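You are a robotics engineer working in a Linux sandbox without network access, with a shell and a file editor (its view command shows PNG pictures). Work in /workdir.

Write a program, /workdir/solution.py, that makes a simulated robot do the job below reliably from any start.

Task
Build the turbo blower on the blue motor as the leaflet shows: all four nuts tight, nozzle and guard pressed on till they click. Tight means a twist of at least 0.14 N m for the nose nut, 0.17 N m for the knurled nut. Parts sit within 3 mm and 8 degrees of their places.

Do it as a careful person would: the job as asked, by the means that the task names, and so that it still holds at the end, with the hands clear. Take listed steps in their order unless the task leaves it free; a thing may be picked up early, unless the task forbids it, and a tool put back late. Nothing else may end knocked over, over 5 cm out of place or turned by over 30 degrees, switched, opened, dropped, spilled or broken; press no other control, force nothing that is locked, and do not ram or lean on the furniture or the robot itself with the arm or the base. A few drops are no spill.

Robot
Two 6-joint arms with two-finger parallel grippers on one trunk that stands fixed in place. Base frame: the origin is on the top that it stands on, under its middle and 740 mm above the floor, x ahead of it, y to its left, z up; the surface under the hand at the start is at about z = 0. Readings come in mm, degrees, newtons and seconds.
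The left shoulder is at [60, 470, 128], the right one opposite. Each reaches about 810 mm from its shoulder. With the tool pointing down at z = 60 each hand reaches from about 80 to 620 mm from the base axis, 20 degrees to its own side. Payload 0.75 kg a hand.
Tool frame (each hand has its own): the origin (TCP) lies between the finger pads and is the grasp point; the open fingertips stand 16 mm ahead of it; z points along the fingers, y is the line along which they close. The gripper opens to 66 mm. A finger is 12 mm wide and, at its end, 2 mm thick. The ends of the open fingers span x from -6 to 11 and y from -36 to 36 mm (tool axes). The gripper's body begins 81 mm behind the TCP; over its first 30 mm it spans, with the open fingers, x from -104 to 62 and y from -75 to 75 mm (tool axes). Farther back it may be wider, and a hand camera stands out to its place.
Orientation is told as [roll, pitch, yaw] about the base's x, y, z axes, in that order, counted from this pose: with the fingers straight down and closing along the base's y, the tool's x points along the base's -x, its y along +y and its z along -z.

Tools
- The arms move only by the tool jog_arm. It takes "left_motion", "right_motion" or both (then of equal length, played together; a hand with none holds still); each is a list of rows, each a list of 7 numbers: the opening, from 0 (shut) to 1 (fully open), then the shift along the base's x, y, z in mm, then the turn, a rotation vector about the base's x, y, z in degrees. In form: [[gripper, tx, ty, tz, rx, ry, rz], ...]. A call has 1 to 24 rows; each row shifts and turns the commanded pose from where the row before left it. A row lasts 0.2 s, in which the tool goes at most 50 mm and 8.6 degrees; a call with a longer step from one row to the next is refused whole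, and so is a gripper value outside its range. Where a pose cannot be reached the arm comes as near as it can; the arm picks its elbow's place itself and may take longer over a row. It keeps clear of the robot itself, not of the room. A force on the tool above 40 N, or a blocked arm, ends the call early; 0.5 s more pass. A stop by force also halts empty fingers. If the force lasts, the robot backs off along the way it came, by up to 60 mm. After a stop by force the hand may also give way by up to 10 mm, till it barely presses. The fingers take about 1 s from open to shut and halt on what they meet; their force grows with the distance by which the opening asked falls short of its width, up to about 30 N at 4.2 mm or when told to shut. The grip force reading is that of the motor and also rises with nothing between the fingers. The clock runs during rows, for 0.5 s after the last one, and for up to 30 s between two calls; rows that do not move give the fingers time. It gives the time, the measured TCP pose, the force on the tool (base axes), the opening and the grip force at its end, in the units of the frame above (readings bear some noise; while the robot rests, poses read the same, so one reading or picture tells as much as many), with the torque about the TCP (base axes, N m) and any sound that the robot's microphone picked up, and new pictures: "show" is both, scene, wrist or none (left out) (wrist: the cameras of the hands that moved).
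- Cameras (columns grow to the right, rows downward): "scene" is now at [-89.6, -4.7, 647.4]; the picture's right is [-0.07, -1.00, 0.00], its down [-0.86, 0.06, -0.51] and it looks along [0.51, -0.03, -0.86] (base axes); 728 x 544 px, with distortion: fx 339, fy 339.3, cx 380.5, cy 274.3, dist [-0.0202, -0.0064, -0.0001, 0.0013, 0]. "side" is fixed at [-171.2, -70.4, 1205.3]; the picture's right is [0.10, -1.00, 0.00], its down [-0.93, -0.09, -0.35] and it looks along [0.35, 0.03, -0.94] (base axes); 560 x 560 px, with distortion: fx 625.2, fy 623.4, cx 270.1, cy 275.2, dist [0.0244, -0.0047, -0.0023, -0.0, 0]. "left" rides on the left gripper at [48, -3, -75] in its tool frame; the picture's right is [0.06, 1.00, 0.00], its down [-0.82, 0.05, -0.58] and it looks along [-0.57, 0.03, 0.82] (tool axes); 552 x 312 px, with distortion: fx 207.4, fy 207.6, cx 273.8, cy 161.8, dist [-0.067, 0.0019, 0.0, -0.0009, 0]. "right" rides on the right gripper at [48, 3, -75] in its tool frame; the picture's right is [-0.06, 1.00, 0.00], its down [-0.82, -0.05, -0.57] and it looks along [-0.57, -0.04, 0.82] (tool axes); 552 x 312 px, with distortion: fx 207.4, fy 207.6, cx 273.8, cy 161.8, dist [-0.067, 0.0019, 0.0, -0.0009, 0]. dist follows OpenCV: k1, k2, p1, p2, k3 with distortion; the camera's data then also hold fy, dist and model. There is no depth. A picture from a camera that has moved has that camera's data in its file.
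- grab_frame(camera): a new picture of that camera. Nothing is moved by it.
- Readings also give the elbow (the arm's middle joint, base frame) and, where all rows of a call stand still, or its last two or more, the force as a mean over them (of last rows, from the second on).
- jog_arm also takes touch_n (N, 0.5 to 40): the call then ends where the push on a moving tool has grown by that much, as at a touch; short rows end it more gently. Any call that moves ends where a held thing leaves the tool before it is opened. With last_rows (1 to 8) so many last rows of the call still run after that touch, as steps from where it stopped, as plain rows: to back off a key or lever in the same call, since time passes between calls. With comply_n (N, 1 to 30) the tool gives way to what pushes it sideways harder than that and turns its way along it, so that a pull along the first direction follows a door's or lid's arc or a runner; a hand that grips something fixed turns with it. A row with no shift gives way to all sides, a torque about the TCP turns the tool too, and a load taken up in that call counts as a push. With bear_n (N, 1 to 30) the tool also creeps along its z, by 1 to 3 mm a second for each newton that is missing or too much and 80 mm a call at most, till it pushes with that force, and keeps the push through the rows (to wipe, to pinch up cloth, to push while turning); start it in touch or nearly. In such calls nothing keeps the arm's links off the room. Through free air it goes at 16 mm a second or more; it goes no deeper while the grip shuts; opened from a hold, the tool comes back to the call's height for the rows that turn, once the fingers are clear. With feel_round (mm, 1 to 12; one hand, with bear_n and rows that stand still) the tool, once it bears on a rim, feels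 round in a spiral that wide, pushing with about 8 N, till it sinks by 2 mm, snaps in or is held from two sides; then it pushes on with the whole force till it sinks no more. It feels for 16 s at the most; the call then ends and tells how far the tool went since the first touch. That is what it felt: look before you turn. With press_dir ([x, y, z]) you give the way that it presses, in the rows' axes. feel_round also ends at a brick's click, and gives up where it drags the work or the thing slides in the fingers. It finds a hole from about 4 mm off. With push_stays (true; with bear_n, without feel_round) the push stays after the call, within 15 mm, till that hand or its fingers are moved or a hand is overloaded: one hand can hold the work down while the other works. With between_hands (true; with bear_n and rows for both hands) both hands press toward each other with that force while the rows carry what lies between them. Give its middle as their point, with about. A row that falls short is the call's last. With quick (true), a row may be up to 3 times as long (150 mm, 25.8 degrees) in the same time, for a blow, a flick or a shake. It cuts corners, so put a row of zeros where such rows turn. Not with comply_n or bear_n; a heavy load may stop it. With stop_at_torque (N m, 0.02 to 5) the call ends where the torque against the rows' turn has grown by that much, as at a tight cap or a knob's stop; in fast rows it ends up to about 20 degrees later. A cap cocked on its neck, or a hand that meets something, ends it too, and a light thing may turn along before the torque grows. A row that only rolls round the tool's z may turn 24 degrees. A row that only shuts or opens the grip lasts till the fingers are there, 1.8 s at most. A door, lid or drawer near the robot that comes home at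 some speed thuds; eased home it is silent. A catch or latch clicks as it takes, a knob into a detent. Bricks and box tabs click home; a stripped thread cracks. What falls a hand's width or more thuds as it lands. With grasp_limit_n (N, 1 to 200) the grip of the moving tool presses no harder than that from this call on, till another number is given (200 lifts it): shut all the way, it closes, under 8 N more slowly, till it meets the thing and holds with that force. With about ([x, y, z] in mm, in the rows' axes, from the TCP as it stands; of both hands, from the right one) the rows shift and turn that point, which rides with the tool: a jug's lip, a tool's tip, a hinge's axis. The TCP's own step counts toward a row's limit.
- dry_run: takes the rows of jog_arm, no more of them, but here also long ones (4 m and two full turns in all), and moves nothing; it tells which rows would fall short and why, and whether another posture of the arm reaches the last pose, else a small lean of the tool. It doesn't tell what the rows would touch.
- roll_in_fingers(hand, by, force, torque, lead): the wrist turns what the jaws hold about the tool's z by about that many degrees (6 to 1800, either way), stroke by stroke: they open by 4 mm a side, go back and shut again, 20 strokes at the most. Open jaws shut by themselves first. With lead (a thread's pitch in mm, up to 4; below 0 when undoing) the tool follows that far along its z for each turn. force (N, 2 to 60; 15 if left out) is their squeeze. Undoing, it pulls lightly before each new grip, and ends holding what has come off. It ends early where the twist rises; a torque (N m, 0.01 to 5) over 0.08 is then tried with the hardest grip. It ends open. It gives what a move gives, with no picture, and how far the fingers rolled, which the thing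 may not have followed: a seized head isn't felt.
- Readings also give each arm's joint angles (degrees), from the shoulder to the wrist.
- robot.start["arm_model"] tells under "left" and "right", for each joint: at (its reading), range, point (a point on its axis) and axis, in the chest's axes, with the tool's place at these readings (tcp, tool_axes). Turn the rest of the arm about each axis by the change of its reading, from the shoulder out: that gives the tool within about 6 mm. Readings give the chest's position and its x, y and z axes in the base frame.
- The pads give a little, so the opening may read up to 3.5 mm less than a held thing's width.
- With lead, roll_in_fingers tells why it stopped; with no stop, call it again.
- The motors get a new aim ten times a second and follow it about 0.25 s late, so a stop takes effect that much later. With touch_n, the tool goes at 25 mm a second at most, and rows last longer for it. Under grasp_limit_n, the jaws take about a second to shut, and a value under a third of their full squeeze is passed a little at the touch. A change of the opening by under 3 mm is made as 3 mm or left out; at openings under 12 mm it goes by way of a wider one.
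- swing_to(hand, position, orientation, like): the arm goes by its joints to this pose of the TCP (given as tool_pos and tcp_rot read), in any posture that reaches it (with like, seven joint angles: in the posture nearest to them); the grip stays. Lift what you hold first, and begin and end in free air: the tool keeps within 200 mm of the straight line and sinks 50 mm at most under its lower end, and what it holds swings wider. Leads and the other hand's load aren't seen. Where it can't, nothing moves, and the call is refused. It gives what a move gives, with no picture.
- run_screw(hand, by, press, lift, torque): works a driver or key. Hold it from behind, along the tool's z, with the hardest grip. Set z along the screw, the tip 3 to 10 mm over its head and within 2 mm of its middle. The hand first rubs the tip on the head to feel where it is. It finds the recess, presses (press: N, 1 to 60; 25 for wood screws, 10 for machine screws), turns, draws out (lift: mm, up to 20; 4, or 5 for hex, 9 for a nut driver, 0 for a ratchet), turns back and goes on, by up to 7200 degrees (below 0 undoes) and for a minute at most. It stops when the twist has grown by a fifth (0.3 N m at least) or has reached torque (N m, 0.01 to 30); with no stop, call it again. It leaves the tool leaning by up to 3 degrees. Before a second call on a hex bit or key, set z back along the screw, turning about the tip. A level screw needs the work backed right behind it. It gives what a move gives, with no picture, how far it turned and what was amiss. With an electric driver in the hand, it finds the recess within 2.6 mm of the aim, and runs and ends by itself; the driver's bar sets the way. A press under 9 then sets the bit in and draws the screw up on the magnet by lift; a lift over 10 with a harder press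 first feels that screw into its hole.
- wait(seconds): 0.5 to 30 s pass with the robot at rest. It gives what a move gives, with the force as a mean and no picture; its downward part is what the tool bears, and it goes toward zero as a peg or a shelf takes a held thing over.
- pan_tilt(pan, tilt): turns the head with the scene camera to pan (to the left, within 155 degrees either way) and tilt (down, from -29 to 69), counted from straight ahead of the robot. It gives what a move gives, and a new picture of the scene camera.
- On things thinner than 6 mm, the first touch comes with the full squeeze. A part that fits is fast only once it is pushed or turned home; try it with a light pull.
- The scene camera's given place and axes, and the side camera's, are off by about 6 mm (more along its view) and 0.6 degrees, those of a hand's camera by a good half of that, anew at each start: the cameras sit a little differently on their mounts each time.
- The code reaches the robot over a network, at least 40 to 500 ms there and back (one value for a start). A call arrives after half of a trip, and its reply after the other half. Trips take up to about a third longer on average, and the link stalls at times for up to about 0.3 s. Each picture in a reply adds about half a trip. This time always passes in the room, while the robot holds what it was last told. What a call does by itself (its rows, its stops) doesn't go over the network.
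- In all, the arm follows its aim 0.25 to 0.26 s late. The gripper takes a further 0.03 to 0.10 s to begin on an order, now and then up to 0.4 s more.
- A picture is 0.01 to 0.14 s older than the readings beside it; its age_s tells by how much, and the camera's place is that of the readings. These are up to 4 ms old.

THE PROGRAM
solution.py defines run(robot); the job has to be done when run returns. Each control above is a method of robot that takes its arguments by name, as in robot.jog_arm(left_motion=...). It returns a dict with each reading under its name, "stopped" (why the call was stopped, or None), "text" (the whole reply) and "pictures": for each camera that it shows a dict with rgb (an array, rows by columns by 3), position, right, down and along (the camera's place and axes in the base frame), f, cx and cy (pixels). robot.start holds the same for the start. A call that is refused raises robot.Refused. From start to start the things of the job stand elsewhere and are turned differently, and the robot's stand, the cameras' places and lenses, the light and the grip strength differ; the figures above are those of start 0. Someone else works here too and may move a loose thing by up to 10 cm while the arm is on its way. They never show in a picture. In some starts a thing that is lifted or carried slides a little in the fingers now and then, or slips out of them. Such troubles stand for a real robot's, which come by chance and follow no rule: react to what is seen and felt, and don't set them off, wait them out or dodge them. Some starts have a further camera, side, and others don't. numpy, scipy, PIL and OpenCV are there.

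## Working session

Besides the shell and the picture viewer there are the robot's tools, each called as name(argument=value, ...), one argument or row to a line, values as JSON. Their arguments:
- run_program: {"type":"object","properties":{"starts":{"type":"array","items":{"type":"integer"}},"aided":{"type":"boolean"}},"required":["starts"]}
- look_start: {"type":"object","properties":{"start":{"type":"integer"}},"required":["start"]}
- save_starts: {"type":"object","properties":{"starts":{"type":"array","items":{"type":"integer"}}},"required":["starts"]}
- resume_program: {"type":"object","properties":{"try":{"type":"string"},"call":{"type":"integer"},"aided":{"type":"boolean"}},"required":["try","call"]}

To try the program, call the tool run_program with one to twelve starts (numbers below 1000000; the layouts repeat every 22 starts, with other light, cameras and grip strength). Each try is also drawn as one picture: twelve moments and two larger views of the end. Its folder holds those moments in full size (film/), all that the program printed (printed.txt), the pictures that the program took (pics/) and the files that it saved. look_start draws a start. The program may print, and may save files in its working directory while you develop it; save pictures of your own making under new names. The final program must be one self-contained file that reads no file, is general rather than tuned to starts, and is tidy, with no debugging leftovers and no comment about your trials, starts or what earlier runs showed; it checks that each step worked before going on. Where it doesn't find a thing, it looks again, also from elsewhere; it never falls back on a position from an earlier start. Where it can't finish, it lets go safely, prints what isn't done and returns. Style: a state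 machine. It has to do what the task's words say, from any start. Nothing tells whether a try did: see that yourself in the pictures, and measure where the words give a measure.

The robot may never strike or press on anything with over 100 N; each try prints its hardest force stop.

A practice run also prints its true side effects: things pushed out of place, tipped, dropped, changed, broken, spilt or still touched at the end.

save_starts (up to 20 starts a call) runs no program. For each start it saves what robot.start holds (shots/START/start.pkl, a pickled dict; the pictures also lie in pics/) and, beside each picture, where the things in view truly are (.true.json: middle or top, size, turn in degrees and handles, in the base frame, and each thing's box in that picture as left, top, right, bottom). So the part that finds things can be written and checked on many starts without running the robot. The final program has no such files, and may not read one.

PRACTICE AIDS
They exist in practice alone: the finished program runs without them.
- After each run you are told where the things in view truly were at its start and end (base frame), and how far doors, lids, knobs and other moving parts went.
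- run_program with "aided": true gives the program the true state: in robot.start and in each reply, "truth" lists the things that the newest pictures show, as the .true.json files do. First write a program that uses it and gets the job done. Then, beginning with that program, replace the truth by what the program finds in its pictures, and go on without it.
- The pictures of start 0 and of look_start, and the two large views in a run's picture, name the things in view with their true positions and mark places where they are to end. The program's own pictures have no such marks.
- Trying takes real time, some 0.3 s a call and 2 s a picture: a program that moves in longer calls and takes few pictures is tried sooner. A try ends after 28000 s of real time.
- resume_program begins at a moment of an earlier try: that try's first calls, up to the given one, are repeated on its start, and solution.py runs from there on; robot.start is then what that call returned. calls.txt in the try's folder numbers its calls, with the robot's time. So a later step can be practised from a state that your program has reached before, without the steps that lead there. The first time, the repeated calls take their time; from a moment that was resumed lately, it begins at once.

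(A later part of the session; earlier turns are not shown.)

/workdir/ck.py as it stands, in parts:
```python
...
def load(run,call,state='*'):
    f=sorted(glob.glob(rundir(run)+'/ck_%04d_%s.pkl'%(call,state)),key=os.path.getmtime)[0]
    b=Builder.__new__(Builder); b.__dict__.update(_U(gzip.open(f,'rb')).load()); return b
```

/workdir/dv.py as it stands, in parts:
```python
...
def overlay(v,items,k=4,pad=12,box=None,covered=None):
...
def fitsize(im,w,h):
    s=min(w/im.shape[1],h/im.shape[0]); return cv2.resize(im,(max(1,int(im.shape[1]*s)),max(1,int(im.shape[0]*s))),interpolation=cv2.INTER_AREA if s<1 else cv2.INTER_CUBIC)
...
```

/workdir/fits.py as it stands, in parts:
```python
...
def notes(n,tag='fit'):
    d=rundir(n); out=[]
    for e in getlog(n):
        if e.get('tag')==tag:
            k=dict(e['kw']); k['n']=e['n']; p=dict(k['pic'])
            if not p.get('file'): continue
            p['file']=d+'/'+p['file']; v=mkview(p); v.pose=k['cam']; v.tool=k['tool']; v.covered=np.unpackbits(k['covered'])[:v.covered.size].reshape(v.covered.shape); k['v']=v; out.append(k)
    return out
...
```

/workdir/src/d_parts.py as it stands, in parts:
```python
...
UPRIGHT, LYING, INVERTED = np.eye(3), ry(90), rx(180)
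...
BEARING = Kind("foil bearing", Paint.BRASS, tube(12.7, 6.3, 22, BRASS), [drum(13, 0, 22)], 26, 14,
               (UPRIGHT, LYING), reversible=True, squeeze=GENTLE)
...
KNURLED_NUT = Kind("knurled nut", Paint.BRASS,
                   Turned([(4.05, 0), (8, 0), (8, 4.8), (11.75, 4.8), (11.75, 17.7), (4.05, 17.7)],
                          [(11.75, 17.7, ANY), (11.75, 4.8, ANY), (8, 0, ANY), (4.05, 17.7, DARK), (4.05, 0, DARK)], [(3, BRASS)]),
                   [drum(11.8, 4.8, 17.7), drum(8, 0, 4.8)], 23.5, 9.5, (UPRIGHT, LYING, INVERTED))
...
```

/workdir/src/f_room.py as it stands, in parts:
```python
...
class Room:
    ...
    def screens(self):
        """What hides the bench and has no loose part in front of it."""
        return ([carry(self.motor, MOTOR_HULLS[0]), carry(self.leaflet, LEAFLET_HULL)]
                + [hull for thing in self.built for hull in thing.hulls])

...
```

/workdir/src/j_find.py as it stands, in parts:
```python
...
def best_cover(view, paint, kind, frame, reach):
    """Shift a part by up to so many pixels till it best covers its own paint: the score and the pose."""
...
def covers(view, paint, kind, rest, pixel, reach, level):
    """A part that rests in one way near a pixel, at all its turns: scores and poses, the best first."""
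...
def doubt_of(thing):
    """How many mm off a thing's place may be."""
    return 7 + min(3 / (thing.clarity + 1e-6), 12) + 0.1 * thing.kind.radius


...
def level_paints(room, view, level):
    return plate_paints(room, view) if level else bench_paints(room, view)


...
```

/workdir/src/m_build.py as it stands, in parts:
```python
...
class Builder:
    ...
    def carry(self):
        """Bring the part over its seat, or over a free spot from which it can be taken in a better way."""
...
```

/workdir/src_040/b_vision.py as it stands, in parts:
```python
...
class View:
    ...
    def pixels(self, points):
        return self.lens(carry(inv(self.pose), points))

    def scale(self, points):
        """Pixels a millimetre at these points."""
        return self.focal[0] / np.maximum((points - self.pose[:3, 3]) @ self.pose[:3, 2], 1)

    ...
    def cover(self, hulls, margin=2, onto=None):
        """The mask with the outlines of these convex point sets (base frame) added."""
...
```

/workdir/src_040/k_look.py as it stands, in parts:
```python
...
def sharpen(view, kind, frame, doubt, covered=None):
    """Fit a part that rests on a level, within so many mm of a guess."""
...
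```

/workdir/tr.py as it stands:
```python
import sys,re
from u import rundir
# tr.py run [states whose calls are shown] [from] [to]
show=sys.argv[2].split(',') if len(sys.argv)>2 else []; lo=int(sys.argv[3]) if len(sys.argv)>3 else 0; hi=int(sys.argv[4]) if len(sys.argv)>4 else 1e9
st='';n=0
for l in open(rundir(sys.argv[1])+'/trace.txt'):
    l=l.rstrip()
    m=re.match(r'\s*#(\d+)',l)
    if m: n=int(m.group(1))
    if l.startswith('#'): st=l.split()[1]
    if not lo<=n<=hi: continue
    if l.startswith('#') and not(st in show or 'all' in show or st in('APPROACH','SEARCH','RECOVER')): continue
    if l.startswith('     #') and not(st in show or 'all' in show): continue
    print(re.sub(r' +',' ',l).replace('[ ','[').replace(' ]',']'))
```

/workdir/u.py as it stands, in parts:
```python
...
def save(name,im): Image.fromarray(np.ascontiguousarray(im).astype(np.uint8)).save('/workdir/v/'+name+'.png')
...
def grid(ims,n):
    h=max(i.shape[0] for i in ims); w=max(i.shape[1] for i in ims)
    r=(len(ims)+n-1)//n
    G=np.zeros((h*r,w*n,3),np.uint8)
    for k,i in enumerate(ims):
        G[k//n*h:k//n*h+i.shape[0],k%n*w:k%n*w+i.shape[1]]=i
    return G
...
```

```bash
cd /workdir && python tr.py 44_34 all 556 660 | cut -c1-190 | head -130
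```

```text
 #556 r rows 4 w 32.5 gf 0 F [-4. -6. -4.] tips [-0.1 0.3 9.7] tw 0.01 rolled 100
 #557 r rows 3 w 22.4 gf 34 F [-9. -11. -3.] tips [0. 0.4 9.9] tw -0.01 rolled 100
 #558 r rows 3 w 22.8 gf 33 F [-4. -6. 0.] tips [0.2 0.4 9.9] tw 0.36 rolled 112
 #559 r rows 3 w 22.8 gf 33 F [-3. -2. -1.] tips [0. 0.4 9.9] tw 0.19 rolled 124
 #560 r rows 3 w 22.4 gf 33 F [-6. -9. -0.] tips [0. 0.5 10.] tw 0.31 rolled 136
 #561 r rows 3 w 22.4 gf 33 F [0. 3. -0.] tips [-0.2 0.6 9.9] tw 0.22 rolled 148
#561 RELEASE knurled nut left 5 cpu 84
 #562 r rows 3 w 32.5 gf 0 F [-3. -4. -3.] at [339. -76. 146.]
 #563 r rows 3 w 32.5 gf 0 F [0. -2. -7.] at [340. -77. 167.]
#563 CHECK knurled nut left 5 cpu 84
 #564 r rows 1 w 32.5 gf 0 F [0. 1. -7.] at [340. -77. 168.]
 on_motor knurled nut share 0.83 n 67 seen 1.00 [0.6 -0.1 -0.2 -0.4 0. 0.] near 0.83 far 0.88 [0.6 -0.5 -0.8 -1. -0.1 0.] at [339.9 -75.5 130.6] TRUE c[341. -77. 131.] z[122. 140.] yaw 25 ti
#564 NEXT knurled nut left 4 cpu 84
#565 APPROACH knurled nut left 4 cpu 85
 #566 r rows 14 w 35.3 gf 0 F [12. 4. 1.] at [263. -355. 81.]
 examine knurled nut share 0.89 n 83 seen 1.00 [0. 0.3 -0.1 -0.1 0. 0.] at [258.9 -345.9 8.8] TRUE c[257. -346. 9.] z[0. 18.] yaw -23 tilt 0
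#566 GRASP knurled nut left 4 cpu 86
 #567 r rows 6 w 35.3 gf 0 F [2. -1. 7.] rel [1.7 0.6 -14.7 0.1 -0.3 -0.4]
 sharpen knurled nut share 0.88 n 84 seen 1.00 [0.5 0.4 -0.4 -0. -0. -0.] at [259.3 -345.6 8.4] TRUE c[257. -346. 9.] z[0. 18.] yaw -23 tilt 0
 #568 r rows 4 w 35.3 gf 0 F [1. -1. 8.] rel [1.4 0. 0.2 0.2 -0.2 -0.4]
 #569 r rows 3 w 22.8 gf 33 F [1. -2. 7.] rel [1.6 -0.1 0.4 0.2 -0.2 0.1]
 #570 r rows 2 w 22.8 gf 34 F [-0. 2. -11.] rel [2.8 0.5 -5.8 -0.2 0. 0.]
 #571 r rows 8 w 0.0 gf 24 F [-1. 2. -1.] rel [2.1 -1.5 -50.3 -0.3 0.2 0.1] stopped in row 7 (right hand): the held thing left the tool
!! stopped in row 7 (right hand): the held thing left the tool; the commanded pose is now the measured one
#571 RECOVER knurled nut left 4 cpu 86
 #573 r rows 3 w 0.0 gf 23 F [5. 2. -1.] rel [0.8 -8.2 50. 0.5 -0.4 -0.1]
 #574 r rows 3 w 36.0 gf 0 F [-2. -1. -2.] at [260. -355. 75.]
#574 NEXT knurled nut left 4 cpu 86
 stock pics/624_scene.png +nut[298 -335]
#575 APPROACH knurled nut left 4 cpu 87
 #576 r rows 6 w 36.0 gf 0 F [-10. -0. -3.] at [302. -346. 79.]
 examine knurled nut share 0.64 n 60 seen 1.00 [-0.1 -0.5 -1.2 -0.1 -0. -0.] at [300.4 -338.7 7.7] TRUE c[299. -340. 9.] z[0. 18.] yaw -132 tilt 180
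#576 GRASP knurled nut left 4 cpu 88
 #577 r rows 6 w 36.0 gf 0 F [1. -1. 7.] rel [1. -0.9 -14. 0.1 0.1 -0.1]
 sharpen knurled nut share 0.68 n 65 seen 1.00 [0.3 0.6 -2.2 -0.1 -0. -0.] at [300.7 -338.1 5.4] TRUE c[299. -340. 9.] z[0. 18.] yaw -132 tilt 180
 #578 r rows 4 w 36.0 gf 0 F [2. -0. 6.] rel [-0.2 -1.3 1. 0.2 0.1 0.]
 #579 r rows 3 w 22.4 gf 32 F [4. -1. 9.] rel [1. -1.5 1.7 0.1 0. 0.]
 #580 r rows 2 w 22.4 gf 33 F [1. -2. -11.] rel [1.6 -1.4 -4.9 -0.1 -0.2 0.2]
 #581 r rows 8 w 22.4 gf 33 F [-1. 2. -10.] rel [0.2 0.1 -55. -0.3 0.1 0.1]
 in_hand knurled nut share 0.45 n 43 seen 1.00 [-0.6 0.5 0. 0.5 0.3 -0.5] near 0.45 far 0.72 [-0.3 -0.1 -7.3 3.5 0.9 -0.5] at [304. -348. 63.6] TRUE c[302. -349. 65.] z[56. 74.] yaw -132 til
#581 CARRY knurled nut left 4 cpu 88
 #582 r rows 22 w 22.4 gf 33 F [3. 3. 7.] rel [-0.9 -0.9 26.4 -0.1 0. 0.2]
 in_hand knurled nut share 0.46 n 44 seen 1.00 [-0.2 1.3 -0.3 0.5 -0.1 0.3] near 0.46 far 0.73 [-0.3 0.1 -10.8 4.3 1.7 -0.4] at [255.3 51.9 156.9] TRUE c[259. 50. 155.] z[145. 164.] yaw -116
#582 INSERT knurled nut left 4 cpu 89
 #583 r rows 3 w 22.4 gf 33 F [8. 16. 5.] rel [-0.6 -0.3 21.9 0. 0. 0.2]
 #584 r rows 9 w 22.4 gf 33 F [10. 20. 7.] rel [-0.3 0.7 9.5 0.3 -0.5 0.1]
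 in_hand knurled nut share 0.49 n 47 seen 1.00 [0.1 -0. -0.1 0.2 -0.2 0.3] near 0.49 far 0.75 [0. -1. -9.5 3.5 1.4 -0.4] at [255.8 52.3 140.4] TRUE c[259. 51. 138.] z[129. 148.] yaw -117 til
#584 TIGHTEN knurled nut left 4 cpu 89
 #585 r rows 3 w 32.5 gf 0 F [5. 11. 1.] tips [-0.2 1.2 20.] tw -0.01 rolled 125
 #586 r rows 14 w 32.5 gf 0 F [-4. -7. -7.] tips [0.1 -0.4 13.8] tw -0.02 rolled -160
 #587 r rows 2 w 32.5 gf 0 F [3. 5. -1.] tips [0.8 0.4 23.1] tw 0.03 rolled -160
 #588 r rows 2 w 32.5 gf 0 F [12. 24. 6.] tips [0. -0. 12.2] tw -0.01 rolled -160
 #589 r rows 2 w 32.5 gf 0 F [-6. -11. -8.] tips [0.6 0.6 24.3] tw 0.08 rolled -160
 #590 r rows 2 w 32.5 gf 0 F [7. 14. 3.] tips [-1. -0.1 12.3] tw 0.02 rolled -160
 #591 r rows 1 w 32.5 gf 0 F [-5. -14. -6.] tips [-1.3 0.5 12.] tw 0.04 rolled -160
 #592 r rows 3 w 22.4 gf 33 F [-5. -12. -0.] tips [-1.5 -0.2 12.] tw 0.02 rolled -160
 #593 r rows 24 w 22.4 gf 33 F [1. -4. -2.] tips [0.4 -1.2 14.1] tw 0.06 rolled 160 {'stop_at_torque': 0.1}
 #594 r rows 3 w 32.5 gf 0 F [2. 4. 2.] tips [-0.9 -0.2 14.2] tw 0.02 rolled 160
 #595 r rows 15 w 32.5 gf 0 F [-1. -3. -3.] tips [-1.4 -1. 11.5] tw -0.05 rolled -160
 #596 r rows 2 w 32.5 gf 0 F [-7. -13. -7.] tips [0.2 0.8 17.4] tw -0.03 rolled -160
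 #597 r rows 1 w 32.5 gf 0 F [-0. -0. -0.] tips [0.3 0.9 17.6] tw 0.01 rolled -160
 #598 r rows 3 w 14.7 gf 34 F [0. -2. 1.] tips [0.8 0.5 17.4] tw 0.00 rolled -160
 #599 r rows 24 w 14.7 gf 33 F [-8. -19. -4.] tips [1.1 0.6 17.9] tw 0.06 rolled 160 {'stop_at_torque': 0.1}
 #600 r rows 3 w 32.5 gf 0 F [-2. -7. -4.] tips [1. 0.6 18.2] tw 0.00 rolled 160
 #601 r rows 15 w 32.5 gf 0 F [6. 13. 6.] tips [0.4 0.6 20.2] tw -0.01 rolled -160
 #602 r rows 2 w 32.5 gf 0 F [8. 16. 6.] tips [-0.9 -0.8 11.1] tw -0.01 rolled -160
 #603 r rows 2 w 32.5 gf 0 F [-5. -10. -7.] tips [0. 0.1 14.1] tw 0.03 rolled -160
 #604 r rows 1 w 32.5 gf 0 F [0. 1. -3.] tips [0.7 -0.4 12.1] tw 0.05 rolled -160
 #605 r rows 3 w 22.8 gf 33 F [8. 18. 6.] tips [0.2 -0.2 11.9] tw -0.03 rolled -160
 #606 r rows 24 w 22.4 gf 33 F [-0. -2. -3.] tips [0.5 -0.1 14.1] tw 0.03 rolled 160 {'stop_at_torque': 0.1}
 #607 r rows 3 w 32.5 gf 0 F [-6. -12. -6.] tips [0.2 -0.3 14.4] tw -0.01 rolled 160
 #608 r rows 15 w 32.5 gf 0 F [-0. 0. -3.] tips [0.3 -0.9 12.] tw -0.03 rolled -160
 #609 r rows 3 w 22.8 gf 33 F [7. 14. 4.] tips [-0.1 -0.3 12.] tw -0.01 rolled -160
 #610 r rows 24 w 22.4 gf 34 F [5. 8. 3.] tips [0.7 -0.1 15.1] tw 0.03 rolled 160 {'stop_at_torque': 0.1}
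 #611 r rows 3 w 32.5 gf 0 F [-3. -5. -3.] tips [0.6 -0. 15.3] tw 0.04 rolled 160
 #612 r rows 15 w 32.5 gf 0 F [-9. -17. -8.] tips [0.7 -0.7 16.4] tw -0.03 rolled -160
 #613 r rows 2 w 32.5 gf 0 F [7. 13. 7.] tips [0.6 0.1 12.7] tw -0.02 rolled -160
 #614 r rows 1 w 32.5 gf 0 F [4. 11. 5.] tips [1. 0.9 16.9] tw 0.02 rolled -160
 #615 r rows 3 w 14.7 gf 33 F [-6. -13. -3.] tips [1.8 0.4 16.9] tw -0.01 rolled -159 stopped in row 1 (right hand): the force on the tool passed its limit at 40 N (the readings are from aft
!! stopped in row 1 (right hand): the force on the tool passed its limit at 40 N (the readings are from after the stop); the commanded pose is now the measured one
#615 RECOVER knurled nut left 4 cpu 89
#616 RELEASE knurled nut left 4 cpu 89
 #617 r rows 3 w 31.8 gf 0 F [0. -1. -1.] at [258. 49. 154.]
 #618 r rows 3 w 31.8 gf 0 F [-12. -24. -8.] at [258. 50. 171.]
#618 CHECK knurled nut left 4 cpu 89
 #619 r rows 1 w 31.8 gf 0 F [-10. -24. -9.] at [258. 50. 171.]
 on_motor knurled nut share 0.72 n 59 seen 1.00 [-0.8 0.1 -11.2 0.1 -1. 0.] near 0.43 far 0.72 [-0.8 0.1 -11.2 0.1 -1. 0.] at [254.6 51.9 122.7] TRUE c[259. 52. 131.] z[122. 140.] yaw 57 til
 #621 r rows 44 w 31.8 gf 0 F [-8. -16. -6.] at [258. 51. 183.]
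 #622 r rows 7 w 31.8 gf 0 F [13. 28. 6.] at [258. 50. 151.]
#622 TIGHTEN knurled nut left 4 cpu 89
 #623 r rows 3 w 31.8 gf 0 F [13. 25. 5.] tips [1.3 0.7 15.2] tw -0.03 rolled 125
 #624 r rows 14 w 31.8 gf 0 F [-2. -4. -8.] tips [2.7 -0.2 15.8] tw -0.06 rolled -160
 #625 r rows 2 w 31.8 gf 0 F [4. 5. -3.] tips [-0.6 1.7 16.] tw 0.02 rolled -160
 #626 r rows 2 w 31.8 gf 0 F [-0. -0. -6.] tips [-1.5 -1.1 7.7] tw -0.01 rolled -160
 #627 r rows 2 w 31.8 gf 0 F [-1. 1. -8.] tips [-0.4 -0.3 12.7] tw -0.02 rolled -160
 #628 r rows 1 w 31.8 gf 0 F [9. 19. 6.] tips [0.1 0.2 11.5] tw -0.04 rolled -160
 #629 r rows 3 w 22.8 gf 32 F [-7. -15. -2.] tips [-0.2 -0.4 13.6] tw -0.00 rolled -160
 #630 r rows 24 w 22.4 gf 33 F [1. 3. 2.] tips [0.3 -0.3 15.7] tw 0.04 rolled 160 {'stop_at_torque': 0.1}
 #631 r rows 3 w 32.5 gf 0 F [-4. -11. -4.] tips [0.8 0.1 17.3] tw 0.01 rolled 160
 #632 r rows 2 w 32.5 gf 0 F [6. 12. 7.] tips [-0.2 0.2 9.5] tw 0.01 rolled 160
 #633 r rows 15 w 32.5 gf 0 F [2. 5. 4.] tips [-0.3 0.2 10.] tw -0.02 rolled -160
 #634 r rows 1 w 32.5 gf 0 F [-7. -14. -5.] tips [0.1 1. 14.3] tw -0.01 rolled -160
 #635 r rows 3 w 18.9 gf 33 F [5. 10. 8.] tips [2.3 -0.2 14.6] tw -0.02 rolled -160
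 #636 r rows 24 w 14.7 gf 33 F [-3. -6. -1.] tips [1. 1.3 17.1] tw 0.05 rolled 160 {'stop_at_torque': 0.1}
 #637 r rows 3 w 32.5 gf 0 F [-5. -10. -3.] tips [0.5 2. 17.1] tw -0.00 rolled 160
 #638 r rows 2 w 32.5 gf 0 F [2. 7. 5.] tips [-1. -0. 11.2] tw -0.02 rolled 160
 #639 r rows 15 w 32.5 gf 0 F [-0. 0. 2.] tips [-0.3 -2. 7.6] tw -0.08 rolled -160
 #640 r rows 2 w 32.5 gf 0 F [-6. -14. -4.] tips [1.3 0.9 12.5] tw 0.03 rolled -160
 #641 r rows 1 w 32.5 gf 0 F [-2. -6. -2.] tips [1.7 1.8 17.1] tw -0.00 rolled -160
 #642 r rows 3 w 14.7 gf 33 F [4. 9. 6.] tips [1.9 2. 16.9] tw -0.02 rolled -160
 #643 r rows 24 w 14.7 gf 33 F [-0. -2. -0.] tips [1.4 2.3 17.] tw 0.05 rolled 160 {'stop_at_torque': 0.1}
 #644 r rows 3 w 32.5 gf 0 F [-5. -10. -4.] tips [1.1 2.1 17.] tw 0.04 rolled 160
 #645 r rows 2 w 32.5 gf 0 F [4. 10. 6.] tips [0.5 -0.4 10.8] tw -0.05 rolled 160
 #646 r rows 15 w 32.5 gf 0 F [-2. -4. -1.] tips [0.9 -1.6 7.1] tw -0.02 rolled -160
 #647 r rows 2 w 32.5 gf 0 F [-7. -17. -7.] tips [1. 0.4 10.7] tw 0.06 rolled -160
 #648 r rows 1 w 32.5 gf 0 F [-3. -9. -3.] tips [2.1 0.5 13.5] tw 0.01 rolled -160
 #649 r rows 3 w 19.2 gf 33 F [1. 2. 4.] tips [2.5 0.1 13.6] tw -0.02 rolled -160
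 #650 r rows 24 w 14.7 gf 33 F [3. 6. 8.] tips [1.5 1.1 17.2] tw 0.04 rolled 160 {'stop_at_torque': 0.1}
 #651 r rows 3 w 32.5 gf 0 F [-4. -7. -3.] tips [1.5 1.1 17.3] tw 0.03 rolled 160
 #652 r rows 2 w 32.5 gf 0 F [2. 2. 3.] tips [-0.2 -0.7 6.9] tw 0.05 rolled 160
 #653 r rows 15 w 32.5 gf 0 F [-3. -6. -0.] tips [-0.2 0.1 6.5] tw -0.01 rolled -160
 #654 r rows 2 w 32.5 gf 0 F [-10. -17. -7.] tips [-0.3 -0.1 10.3] tw 0.00 rolled -160
 #655 r rows 1 w 32.5 gf 0 F [-2. -6. -3.] tips [0.4 -0.6 12.] tw -0.00 rolled -160
 #656 r rows 3 w 22.8 gf 33 F [6. 15. 9.] tips [0.4 0.3 12.1] tw 0.00 rolled -160
 #657 r rows 24 w 22.8 gf 33 F [-9. -21. -8.] tips [0.8 0.5 14.6] tw 0.03 rolled 160 {'stop_at_torque': 0.1}
 #658 r rows 3 w 32.5 gf 0 F [-3. -6. -1.] tips [0.8 0.6 14.7] tw 0.03 rolled 160
 #659 r rows 2 w 32.5 gf 0 F [8. 15. 5.] tips [-1.6 -0. 3.3] tw -0.02 rolled 160
 #660 r rows 2 w 32.5 gf 0 F [-10. -20. -8.] tips [0.1 2. 18.8] tw 0.02 rolled 160
```

```bash
cd /workdir && cat src/d_parts.py; cat fits.py; cat showfit.py | head -40
```

```text
# ---------------------------------------------------------------- the motor and its parts

PLATE_HEIGHT, PLATE_RADIUS, RECESS_RADIUS = 82.5, 92.8, 31.8
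SHAFT_STEP, SHAFT_TOP, STUD_TOP, SLOT_DEPTH = 3.2, 72.5, 53.0, 6.5  # over and under the plate's top
CASING_SEAT, LUG_TOP, INLET_TOP = 1.5, 38.0, 70.0
STUD_ANGLES = (35, 140, -75)
STUDS = [shift(*80 * spokes(angle)) for angle in STUD_ANGLES]
SLOTS = [pose(rz(13 + i * 360 / 7)) @ pose(rz(60), (52, 0, 0)) for i in range(7)]
SLOT_EDGES = Edges.join([outline_edges(wedge(15.3, 1.85, 4.9, 3, 12), DARK).moved(slot) for slot in SLOTS])
PLATE = Drawing(Edges.join([SLOT_EDGES, Edges.circle(PLATE_RADIUS, 0, GREY, 4), Edges.circle(RECESS_RADIUS, 0, ANY, 3)]))

UPRIGHT, LYING, INVERTED = np.eye(3), ry(90), rx(180)
LOOSE, GENTLE, FIRM = 4, 14, 200  # limits of the grip's force


def drum(radius, bottom, top, top_radius=None):
    ring = spokes(np.linspace(0, 360, 12 if radius < 15 else 24, endpoint=False))
    return np.concatenate([radius * ring + bottom * UP, (top_radius or radius) * ring + top * UP])


def block(x, y, z):
    return np.array([(a, b, c) for a in x for b in y for c in z], float)


class Kind:
    """A sort of part, with its origin in the middle of its underside.
    hulls: convex pieces of it; the fingers close on the first, where it is `width` wide, at the height `tips`.
    rests: the ways it can lie on the bench. Either end of a reversible part may be its top."""

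    def __init__(self, name, paint, shape, hulls, width, tips, rests=(UPRIGHT,), reversible=False, round_=True, squeeze=FIRM):
        self.name, self.paint, self.shape, self.hulls = name, paint, shape, hulls
        self.width, self.tips, self.rests, self.reversible, self.round = width, tips, rests, reversible, round_
        self.squeeze = squeeze
        self.points = np.concatenate(hulls)
        self.height, self.radius = self.points[:, 2].max(), norm(self.points[:, :2]).max()
        self.middle = 0.5 * self.height * UP

    def resting(self, rotation, x=0.0, y=0.0):
        """The pose in which it lies on the bench, so turned, with its middle over x, y."""
        middle = rotation @ self.middle
        return pose(rotation, (x - middle[0], y - middle[1], -(self.points @ rotation[2]).min()))


def tube(radius, bore, height, cue):
    return Turned([(bore, 0), (radius, 0), (radius, height), (bore, height)],
                  [(radius, height, ANY), (radius, 0, cue), (bore, height, DARK), (bore, 0, DARK)], [(1, cue)])


def casing_shape():
    body = Turned([(24.6, 21), (69.9, 0), (69.9, 20.6), (58, 42), (28, 42), (28, INLET_TOP), (24.6, INLET_TOP)],
                  [(28, INLET_TOP, ANY), (24.6, INLET_TOP, DARK), (69.9, 20.6, GREY, True)], step=2.5)
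    lug = Turned([(4.5, 0), (10, 0), (10, LUG_TOP), (4.5, LUG_TOP)], [(10, LUG_TOP, ANY), (4.5, LUG_TOP, DARK)])
    return Group([(body, np.eye(4))] + [(lug, stud) for stud in STUDS])


def nose_shape():
    dome = [(9.7 * np.cos(a), 11.5 + 14.9 * np.sin(a)) for a in np.radians([25, 50, 70, 90])]
    return Turned([(3.5, 0), (9.95, 0), (9.95, 12.5)] + dome + [(0, 12), (3.5, 12)], [(9.95, 0, ORANGE, True), (3.5, 0, DARK)],
                  [(i, ORANGE) for i in range(1, 6)], 1.2)


VANE_SHAPE, SEATED_VANE_SHAPE = (Prism(wedge(15, 1.55, 4.3, 3, 12.2), bottom, 23.6, ORANGE) for bottom in (0, SLOT_DEPTH + 2))

BEARING = Kind("foil bearing", Paint.BRASS, tube(12.7, 6.3, 22, BRASS), [drum(13, 0, 22)], 26, 14,
               (UPRIGHT, LYING), reversible=True, squeeze=GENTLE)
COLLAR = Kind("thrust collar", Paint.BLACK,
              Turned([(6.4, 0), (18, 0), (18, 5.2), (10.9, 5.2), (10.9, 15.6), (6.4, 15.6)],
                     [(18, 0, DARK), (18, 5.2, ANY), (10.9, 15.6, ANY), (10.9, 5.2, ANY), (6.4, 15.6, DARK)], [(1, DARK)]),
              [drum(11, 5, 15.6), drum(18, 0, 5.2)], 22, 8.5)
VANE = Kind("diffuser vane", Paint.ORANGE, VANE_SHAPE, [np.concatenate([VANE_SHAPE.low, VANE_SHAPE.high])], 8, 12,
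            (UPRIGHT, ry(-6) @ rx(90)), reversible=True, round_=False)
IMPELLER = Kind("impeller", Paint.SILVER,
                Turned([(3.7, 0), (36.2, 0), (36.2, 4.4), (7, 20), (7, 44.6), (3.7, 44.6)],
                       [(36.2, 4.4, GREY), (3.7, 44.6, DARK), (7, 44.6, ANY)]),
                [drum(7, 30, 44.6), drum(36.2, 0, 5), drum(36, 5, 32, 22)], 14, 36.5)
SLEEVE = Kind("spacer sleeve", Paint.SILVER, tube(8, 3.65, 14.6, ANY), [drum(8, 0, 14.6)], 16, 6.5,
              (UPRIGHT, LYING), reversible=True)
NOSE_NUT = Kind("nose nut", Paint.RED, nose_shape(), [np.concatenate([drum(10, 0, 15), drum(7.5, 21, 26.3, 2)])], 20, 6.5,
                (UPRIGHT, LYING))
CASING = Kind("scroll casing", Paint.SILVER, casing_shape(),
              [drum(28, 42, INLET_TOP), drum(70, 0, 21), drum(66, 21, 44, 54), block((-88, 5), (-66, -41), (22, 48))]
              + [carry(stud, drum(10, 0, LUG_TOP)) for stud in STUDS], 56, 49, round_=False)
KNURLED_NUT = Kind("knurled nut", Paint.BRASS,
                   Turned([(4.05, 0), (8, 0), (8, 4.8), (11.75, 4.8), (11.75, 17.7), (4.05, 17.7)],
                          [(11.75, 17.7, ANY), (11.75, 4.8, ANY), (8, 0, ANY), (4.05, 17.7, DARK), (4.05, 0, DARK)], [(3, BRASS)]),
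                   [drum(11.8, 4.8, 17.7), drum(8, 0, 4.8)], 23.5, 9.5, (UPRIGHT, LYING, INVERTED))
NOZZLE = Kind("nozzle", Paint.BLACK,
              Turned([(21.6, 0), (24, 0), (24, 9.5), (28.1, 9.5), (29.7, 35), (26.7, 35)],
                     [(29.7, 35, DARK, True), (26.7, 35, DARK), (28.1, 9.5, DARK, True), (21.6, 0.3, ANY)]),
              [drum(28, 9, 35, 29.7), drum(24, 0, 9)], 58, 22, (UPRIGHT, LYING, INVERTED))
GUARD = Kind("guard", Paint.YELLOW,
             Turned([(0, 0), (33, 0), (33, 9), (7.5, 9), (7.5, 23.6), (0, 23.6)],
                    [(33, 0, BRASS), (33, 9, BRASS, True), (7.5, 23.6, ANY)], [(1, BRASS)]),
             [drum(7.5, 9, 23.6), drum(33, 0, 9)], 15, 13)
KINDS = [BEARING, COLLAR, VANE, IMPELLER, SLEEVE, NOSE_NUT, CASING, KNURLED_NUT, NOZZLE, GUARD]


class Thing:
    """A part somewhere in the base frame, resting on a level. clarity: how well it was seen, in pixels a millimetre."""

    def __init__(self, kind, frame, level=0.0):
        self.kind, self.pose, self.level = kind, frame, level
        self.clarity, self.moves, self.failed_grips = 0.0, 0, []

    @property
    def middle(self):
        return carry(self.pose, self.kind.middle)

    @property
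    def hulls(self):
        return [carry(self.pose, hull) for hull in self.kind.hulls]

    @property
    def upright(self):
        return self.pose[2, 2] > 0.9

    @property
    def flat(self):
        return self.kind is VANE and not self.upright
from dv import *
import sys
KN={k.name:k for k in KINDS}
def notes(n,tag='fit'):
    d=rundir(n); out=[]
    for e in getlog(n):
        if e.get('tag')==tag:
            k=dict(e['kw']); k['n']=e['n']; p=dict(k['pic'])
            if not p.get('file'): continue
            p['file']=d+'/'+p['file']; v=mkview(p); v.pose=k['cam']; v.tool=k['tool']; v.covered=np.unpackbits(k['covered'])[:v.covered.size].reshape(v.covered.shape); k['v']=v; out.append(k)
    return out
if __name__=='__main__':
    ims=[]
    for n in sys.argv[1].split(','):
      for k in notes(n):
        if len(sys.argv)>2 and not all(w in k['fn']+k['kind'] for w in sys.argv[2].split(',')): continue
        if len(sys.argv)>3 and not int(sys.argv[3])<=k['n']<=int(sys.argv[4]): continue
        im=fitsize(overlay(k['v'],[(KN[k['kind']].shape,k['pose'])],5,10),330,330); cv2.putText(im,'%d %.2f'%(k['n'],k['share']),(0,14),0,.5,(255,255,255)); ims.append(im)
    save('a',grid(ims[:20],5))
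from fits import *
# showfit.py runs filter [from to] [scale]: whole pictures with the fit
ims=[]; k_=float(sys.argv[5]) if len(sys.argv)>5 else 1
for n in sys.argv[1].split(','):
  for k in notes(n):
    if not all(w in k['fn']+k['kind'] for w in sys.argv[2].split(',')): continue
    if len(sys.argv)>3 and not int(sys.argv[3])<=k['n']<=int(sys.argv[4]): continue
    im=overlay(k['v'],[(KN[k['kind']].shape,k['pose'])],2,10,[0,0,999,999]); im=cv2.resize(im,None,fx=k_/2,fy=k_/2,interpolation=cv2.INTER_AREA)
    cv2.putText(im,'%s %d %s %.2f'%(n,k['n'],k['fn'],k['share']),(0,14),0,.5,(255,255,255)); ims.append(im)
save('a',grid(ims[:12],max(1,int(1700//ims[0].shape[1]))))
```

```bash
cd /workdir && cat src/j_find.py; cat ck.py
```

```text
# ---------------------------------------------------------------- finding the loose parts by their paint and outline

LIKENESS = {  # for a part of each paint, how much a pixel of each paint speaks for it
    Paint.SILVER: (-0.7, -0.12, 1, 0.6, -0.5, -0.3, -0.2, -0.5),
    Paint.BLACK: (-0.8, -0.12, 0.1, 1, -0.5, -0.5, -0.5, -0.5),
    Paint.RED: (-1, -0.12, -0.2, -0.2, 1, 0.3, -0.5, -0.5),
    Paint.ORANGE: (-1, -0.12, -0.2, 0.1, 0.3, 1, 0.3, -0.5),
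    Paint.BRASS: (-1, -0.12, 0.5, 0.3, -0.5, 0.1, 1, 0.5),
    Paint.YELLOW: (-0.3, -0.12, -0.3, 0, -0.5, 0.2, 0.7, 1)}
GREYS = (Paint.SILVER, Paint.BLACK)
BORDER = 5


def silhouette(view, kind, frame):
    """How much of each pixel a part covers, in a piece of the picture with a border; and that piece's first pixel."""
    mirrors_the_bench = kind is SLEEVE and frame[2, 2] > 0.9
    outlines = [view.pixels(carry(frame, hull)) for hull in ([drum(7.6, 14, 14.6)] if mirrors_the_bench else kind.hulls)]
    corner = np.floor(np.concatenate(outlines).min(0)).astype(int) - BORDER
    size = np.ceil(np.concatenate(outlines).max(0)).astype(int) - corner + BORDER + 1
    fine = np.zeros(3 * size[::-1], np.float32)
    for outline in outlines:
        cv2.fillConvexPoly(fine, cv2.convexHull(np.rint(3 * (outline - corner) + 1).astype(np.int32)), 1)
    return cv2.resize(fine, tuple(size), interpolation=cv2.INTER_AREA), corner


def window(paint, corner, shape):
    """A piece of a picture's paints; what lies outside the picture is hidden."""
    return cv2.warpAffine(paint, np.array([[1.0, 0, -corner[0]], [0, 1, -corner[1]]]), tuple(map(int, shape[::-1])),
                          flags=cv2.INTER_NEAREST, borderValue=int(Paint.HIDDEN))


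def best_cover(view, paint, kind, frame, reach):
    """Shift a part by up to so many pixels till it best covers its own paint: the score and the pose."""
    mask, corner = silhouette(view, kind, frame)
    evidence = np.float32(LIKENESS[kind.paint])[window(paint, corner - reach, np.add(mask.shape, 2 * reach))]
    sums = cv2.matchTemplate(evidence, mask, cv2.TM_CCORR)
    offset = np.argwhere(sums >= sums.max() - 0.01)
    offset = offset[len(offset) // 2][::-1] - reach
    middle = carry(frame, kind.middle)
    return sums.max(), shift(*view.on_level(view.pixels(middle) + offset, middle[2])[0] - middle) @ frame


def covers(view, paint, kind, rest, pixel, reach, level):
    """A part that rests in one way near a pixel, at all its turns: scores and poses, the best first."""
    spot = view.on_level(pixel, level + carry(kind.resting(rest), kind.middle)[2])[0]
    yaws = range(0, 360, 360 if kind.round and rest is not LYING else 15)
    odds = 1 if rest is UPRIGHT or kind is NOSE_NUT else 0.95 if rest is not LYING or view.scale(spot) > 1.3 else 0.7
    guesses = [best_cover(view, paint, kind, shift(z=level) @ kind.resting(rz(yaw) @ rest, *spot[:2]), reach) for yaw in yaws]
    guesses = [best_cover(view, paint, kind, frame, 4) for _, frame in sorted(guesses, key=lambda guess: -guess[0])[:6]]
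    return sorted([(odds * score, frame) for score, frame in guesses], key=lambda guess: -guess[0])


def best_part(view, paint, kinds, blob, level):
    """The part that best explains a blob of pixels."""
    centre, half = blob.mean(0), np.ptp(blob, axis=0).max() / 2
    best, most = None, 0
    for kind, rest in [(kind, rest) for kind in kinds for rest in kind.rests[:2]]:
        size = kind.radius * view.scale(view.on_level(centre, level + kind.height / 2)[0])
        if 0.06 * size ** 2 < len(blob) < 25 * size ** 2 and size < 260:
            reach = int(np.clip(half - size, 0, 90) + 0.8 * size + 2)
            score, frame = covers(view, paint, kind, rest, centre, reach, level)[0]
            if score > most:
                best, most = Thing(kind, frame, level), score
    return best


class Looks:
    """What a picture has of a thing: the share of it in sight, how well its paint fills that, the share of bare bench
    in it and around it, and the contrast there."""

    def __init__(self, view, paint, thing):
        mask, corner = silhouette(view, thing.kind, thing.pose)
        piece = window(paint, corner, mask.shape)
        near, far = (cv2.dilate(mask, np.ones((2 * by + 1,) * 2)) > 0.5 * mask.max() for by in (1, BORDER - 1))
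        seen = mask * (piece != Paint.HIDDEN)
        self.shown = seen.sum() / mask.sum()
        self.fill = (np.take(LIKENESS[thing.kind.paint], piece) * seen).sum() / (seen.sum() + 1e-6)
        self.bare = mask[piece == Paint.BENCH].sum() / mask.sum()
        self.apart = np.mean(piece[far & ~near] == Paint.BENCH)
        light = window(view.colour[..., 1], corner, mask.shape)[near & (piece != Paint.HIDDEN)]
        self.contrast = np.ptp(np.log(np.percentile(light, (4, 96)) + 0.03)) if light.size else 0.0
        if thing.kind.paint in GREYS:
            self.credible = self.shown > 0.55 and self.apart > 0.55 and self.fill > 0.35 and self.contrast > 0.4
            self.credible &= np.mean(piece[mask > 0.5] >= Paint.RED) < 0.15
        else:
            self.credible = self.shown > 0.25 and self.apart > 0.2 and self.fill > 0.55


def sight_parts(view, paint, level=0.0):
    """The parts that rest on a level, from a picture's paints in which all that is not loose is hidden."""
    paint, blobs, things = paint.copy(), [], []
    for own in LIKENESS:
        count, labels, stats, centres = cv2.connectedComponentsWithStats((paint == own).astype(np.uint8))
        scales = view.scale(view.on_level(centres, level + 10))
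        blobs += [(area, own, np.argwhere(labels == i)[:, ::-1]) for i, area in enumerate(stats[:, 4] / scales ** 2)
                  if i and stats[i, 4] > 5 and 35 < area < 40000 and scales[i] > 0.3]
    for _, own, blob in sorted(blobs, key=lambda entry: (entry[1] in GREYS and entry[0] < 900, -entry[0])):
        kinds = [kind for kind in KINDS if LIKENESS[kind.paint][own] >= 0.5 or {own, kind.paint} == set(GREYS)]
        least = max(5, 0.15 * len(blob))
        while len(blob := blob[paint[blob[:, 1], blob[:, 0]] == own]) > least:
            thing = best_part(view, paint, kinds, blob, level)
            looks = thing and Looks(view, paint, thing)
            if not thing or not looks.credible:
                break
            thing.clarity = view.scale(thing.middle) * looks.shown ** 2
            things.append(thing)
            paint[view.cover(thing.hulls, 2, onto=0 * view.covered) > 0] = Paint.HIDDEN
    return things


def find_white(view, paint, length, depth, open_behind):
    """A white strip that lies roughly along y with the bench around it, or with none behind it: a score and its pose."""
    step, rim = 2.5, 16
    places = np.stack(np.meshgrid(np.arange(150, 720, step), np.arange(-400, 700, step), 6.0, indexing="ij"), -1)[:, :, 0]
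    laid = cv2.remap(paint, view.pixels(places).astype(np.float32), None, cv2.INTER_NEAREST, borderValue=int(Paint.HIDDEN))
    rows, columns = int(0.3 * length / step), int((length / 2 + 2 * rim) / step)
    evidence = np.pad(np.float32((-1, 0, 1, 0, 0, 0, 0, 0))[laid], [(rows, rows), (columns, columns)])
    local = step * np.moveaxis(np.mgrid[-rows:rows + 1, -columns:columns + 1], 0, -1)
    finds = []
    for yaw in np.arange(-24.0, 25):
        x, y = np.moveaxis(local @ rz(yaw)[:2, :2], -1, 0)
        inside = (np.abs(x) < depth / 2) & (np.abs(y) < length / 2)
        near = (x > -depth / 2 - rim) & (x < depth / 2 + rim * (not open_behind)) & (np.abs(y) < length / 2 + rim)
        sums = cv2.matchTemplate(evidence, np.float32(2 * inside - 1) * near, cv2.TM_CCORR) / near.sum()
        finds.append((sums.max(), pose(rz(yaw), places[np.unravel_index(sums.argmax(), sums.shape)] * (1, 1, 0))))
    return max(finds, key=lambda find: find[0])


def doubt_of(thing):
    """How many mm off a thing's place may be."""
    return 7 + min(3 / (thing.clarity + 1e-6), 12) + 0.1 * thing.kind.radius


def bench_paints(room, view):
    """A picture's paints with all hidden that cannot be a loose part on the bench."""
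    paint = paints(view.colour)
    rows, columns = paint.shape
    x, y, _ = view.on_level(np.mgrid[2:columns:4, 2:rows:4].T.reshape(-1, 2), 15).T
    beyond = ((x < -72) | (x > 680) | (np.abs(y) > 640)).reshape(len(range(2, rows, 4)), -1)
    hidden = cv2.resize(beyond.astype(np.uint8), (columns, rows), interpolation=cv2.INTER_NEAREST) | view.covered
    hidden = view.cover(room.screens(), 2, onto=hidden)
    behind = view.cover(room.fixtures(), 2, onto=hidden)
    paint[(hidden > 0) | ((behind > 0) & (paint < Paint.RED))] = Paint.HIDDEN
    return paint


def plate_paints(room, view):
    """The same for the motor's plate, whose grey counts as the ground."""
    paint = paints(view.colour)
    paint[paint < Paint.RED] = Paint.BENCH
    over = view.cover([carry(room.motor, drum(PLATE_RADIUS - 2, 0, 12))], 0, onto=0 * view.covered)
    paint[(over == 0) | (view.cover([hull for thing in room.built for hull in thing.hulls], 4) > 0)] = Paint.HIDDEN
    return paint


def level_paints(room, view, level):
    return plate_paints(room, view) if level else bench_paints(room, view)


def furnish(room, view):
    """Find the leaflet and the rack in a picture from the head."""
    paint = paints(view.colour)
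    paint[view.cover(ROBOT_HULLS + [carry(room.motor, hull) for hull in MOTOR_HULLS + SPIKE_HULLS], 1) > 0] = Paint.HIDDEN
    leaflet_score, strip = find_white(view, paint, 420, 30, True)
    room.leaflet = strip @ shift(-12)
    paint[view.cover([carry(room.leaflet, LEAFLET_HULL)], 2) > 0] = Paint.HIDDEN
    rack_score, room.rack = find_white(view, paint, 250, 50, False)
    return min(leaflet_score, rack_score) > 0.55


def renew(view, paint, old, new):
    """Take over a new sighting of a known part, but keep the way it lies unless the picture speaks against that."""
    score, frame = best_cover(view, paint, old.kind, old.pose, int((doubt_of(old) + doubt_of(new)) * view.scale(old.middle)))
    same = new.kind is old.kind and score > 0.97 * best_cover(view, paint, new.kind, new.pose, 1)[0]
    old.kind, old.pose, old.clarity = new.kind, frame if same else new.pose, new.clarity


def vanished(view, paint, thing):
    scale = view.scale(thing.middle)
    if not (0.35 < scale < 4 and view.shows(view.pixels(thing.middle))):
        return False
    ghost = Thing(thing.kind, best_cover(view, paint, thing.kind, thing.pose, int(doubt_of(thing) * scale))[1])
    return Looks(view, paint, ghost).bare > (0.35 if thing.kind is CASING else 0.8)


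def take_stock(room, view, level=0.0):
    """Bring the list of the loose parts on a level up to date from a picture; return its paints."""
    paint = level_paints(room, view, level)
    unmatched, fresh = [thing for thing in room.loose if thing.level == level], []
    for new in sorted(sight_parts(view, paint, level), key=lambda thing: -thing.kind.radius):
        alike = [old for old in unmatched if old.kind.paint is new.kind.paint and abs(old.kind.radius - new.kind.radius) < 3]
        old = min(alike, key=lambda old: norm(old.middle - new.middle), default=None)
        if old and norm(old.middle - new.middle) < max(doubt_of(old) + doubt_of(new), 1.4 * new.kind.radius):
            unmatched.remove(old)
            if new.clarity > 0.8 * old.clarity or norm(old.middle - new.middle) > doubt_of(new):
                renew(view, paint, old, new)
        elif new.clarity > 0.05:
            fresh.append(new)
    room.loose = [thing for thing in room.loose if thing not in unmatched or not vanished(view, paint, thing)]
    for new in fresh:
        larger = [hull for old in room.loose if old.kind.radius > new.kind.radius + 3 and
                  (LIKENESS[old.kind.paint][new.kind.paint] >= 0.5 or {old.kind.paint, new.kind.paint} <= set(GREYS))
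                  for hull in old.hulls]
        twin = any((old.kind.paint is new.kind.paint and norm(old.middle - new.middle) < 14)
                   or (old.clarity > new.clarity and clash(old, new)) for old in room.loose)
        if not twin and view.shows(view.pixels(new.middle), view.cover(larger, int(8 * view.scale(new.middle)), 0 * view.covered)):
            room.loose.append(new)
    return paint


def lookout(arms, room, points, worths, reaches, without=None, side=np.zeros(3)):
    """The arm and the tool's pose from which a hand's camera sees the most of these points, by their worth,
    and sees them from the given side or its opposite."""
    points = points[np.random.default_rng(0).choice(len(points), 100, p=worths / worths.sum())]
    solids, choices = room.solids(without), [Choice()]
    for arm in arms:
        tools = looking_at(arm, room.solids(), np.tile(points, (20, 1)), reaches, 1.5, 28)[:160]
        if len(tools):
            cameras, lens = tools @ arm.mount, arm.first_view
            local = placed(np.linalg.inv(cameras), points)
            seen = lens.shows(lens.lens(local)) & (local[..., 2] > 40) & (norm(local) < 1.3 * reaches[1])
            seen = seen * np.clip(sight_gaps(solids, points, cameras[:, None, :3, 3]) / 6, 0, 1)
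            aslant = np.minimum(np.abs(unit(cameras[:, :3, 3] - points.mean(0)) @ side), 0.62)
            costs = (arm.strain(tools) / 20 + (tilt_of(tools) / 200) ** 2 + remoteness(tools, arm.tool) / 4000
                     - seen.mean(1) - aslant)
            choices.append(Choice(costs.min(), arm, tools[costs.argmin()]))
    if min(choices).arm is None:
        raise Blocked("no hand can look there")
    return min(choices)
from dv import *
import dv,pickle,gzip,glob,os
np.set_printoptions(precision=1,suppress=True,linewidth=200)
class _U(pickle.Unpickler):
    def persistent_load(s,p):
        G=vars(dv); return {'g':lambda:G[p[1]],'s':lambda:STEPS[p[1]],'seat':lambda:STEPS[p[1][0]].seats[p[1][1]],'e':lambda:State[p[1]],'r':lambda:None,'none':lambda:None}[p[0]]()
def load(run,call,state='*'):
    f=sorted(glob.glob(rundir(run)+'/ck_%04d_%s.pkl'%(call,state)),key=os.path.getmtime)[0]
    b=Builder.__new__(Builder); b.__dict__.update(_U(gzip.open(f,'rb')).load()); return b
```

```bash
cd /workdir && cat > t1.py <<'E'
from fits import *
import ck
b=ck.load('44_34',575,'APPROACH')
ks=[k for k in notes('44_34') if k['n'] in(566,576,577,581)]
ims=[]
for k in ks:
    v=k['v']; ims.append(fitsize(overlay(v,[(KNURLED_NUT.shape,k['pose'])],5,10),330,330))
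    c=v.pixels(carry(k['pose'],KNURLED_NUT.middle)).astype(int); im=(v.rgb if hasattr(v,'rgb') else (v.colour*255).astype(np.uint8))[max(c[1]-45,0):c[1]+45,max(c[0]-45,0):c[0]+45]; ims.append(cv2.resize(im,(330,330),interpolation=cv2.INTER_CUBIC))
k=ks[1]; v=k['v']; paint=level_paints(b.room,v,0); thing=b.thing
pixel, reach = v.pixels(thing.middle), int(doubt_of(thing) * v.scale(thing.middle))
print(best_cover(v,paint,thing.kind,thing.pose,reach)[0])
for kind in (BEARING,KNURLED_NUT):
    for rest in kind.rests:
        s,f=covers(v,paint,kind,rest,pixel,reach,0)[0]; fit=sharpen(v,kind,f,3,v.cover(b.room.screens())); print(kind.name,rest[2],round(s),round(fit.share,2),carry(fit.pose,kind.middle))
        if rest is INVERTED: ims.append(fitsize(overlay(v,[(KNURLED_NUT.shape,fit.pose)],5,10),330,330))
save('a',grid(ims,5))
E
python t1.py
```

```text
799.73334
foil bearing [0. 0. 1.] 542 0.55 [ 300.7 -341.1   10.4]
foil bearing [-1.  0.  0.] 507 0.26 [ 302.9 -339.4   13. ]
knurled nut [0. 0. 1.] 800 0.64 [ 300.4 -338.7    7.7]
knurled nut [-1.  0.  0.] 673 0.29 [ 299.3 -335.3   11.6]
knurled nut [ 0.  0. -1.] 748 0.74 [ 300.4 -338.9    7.9]
```

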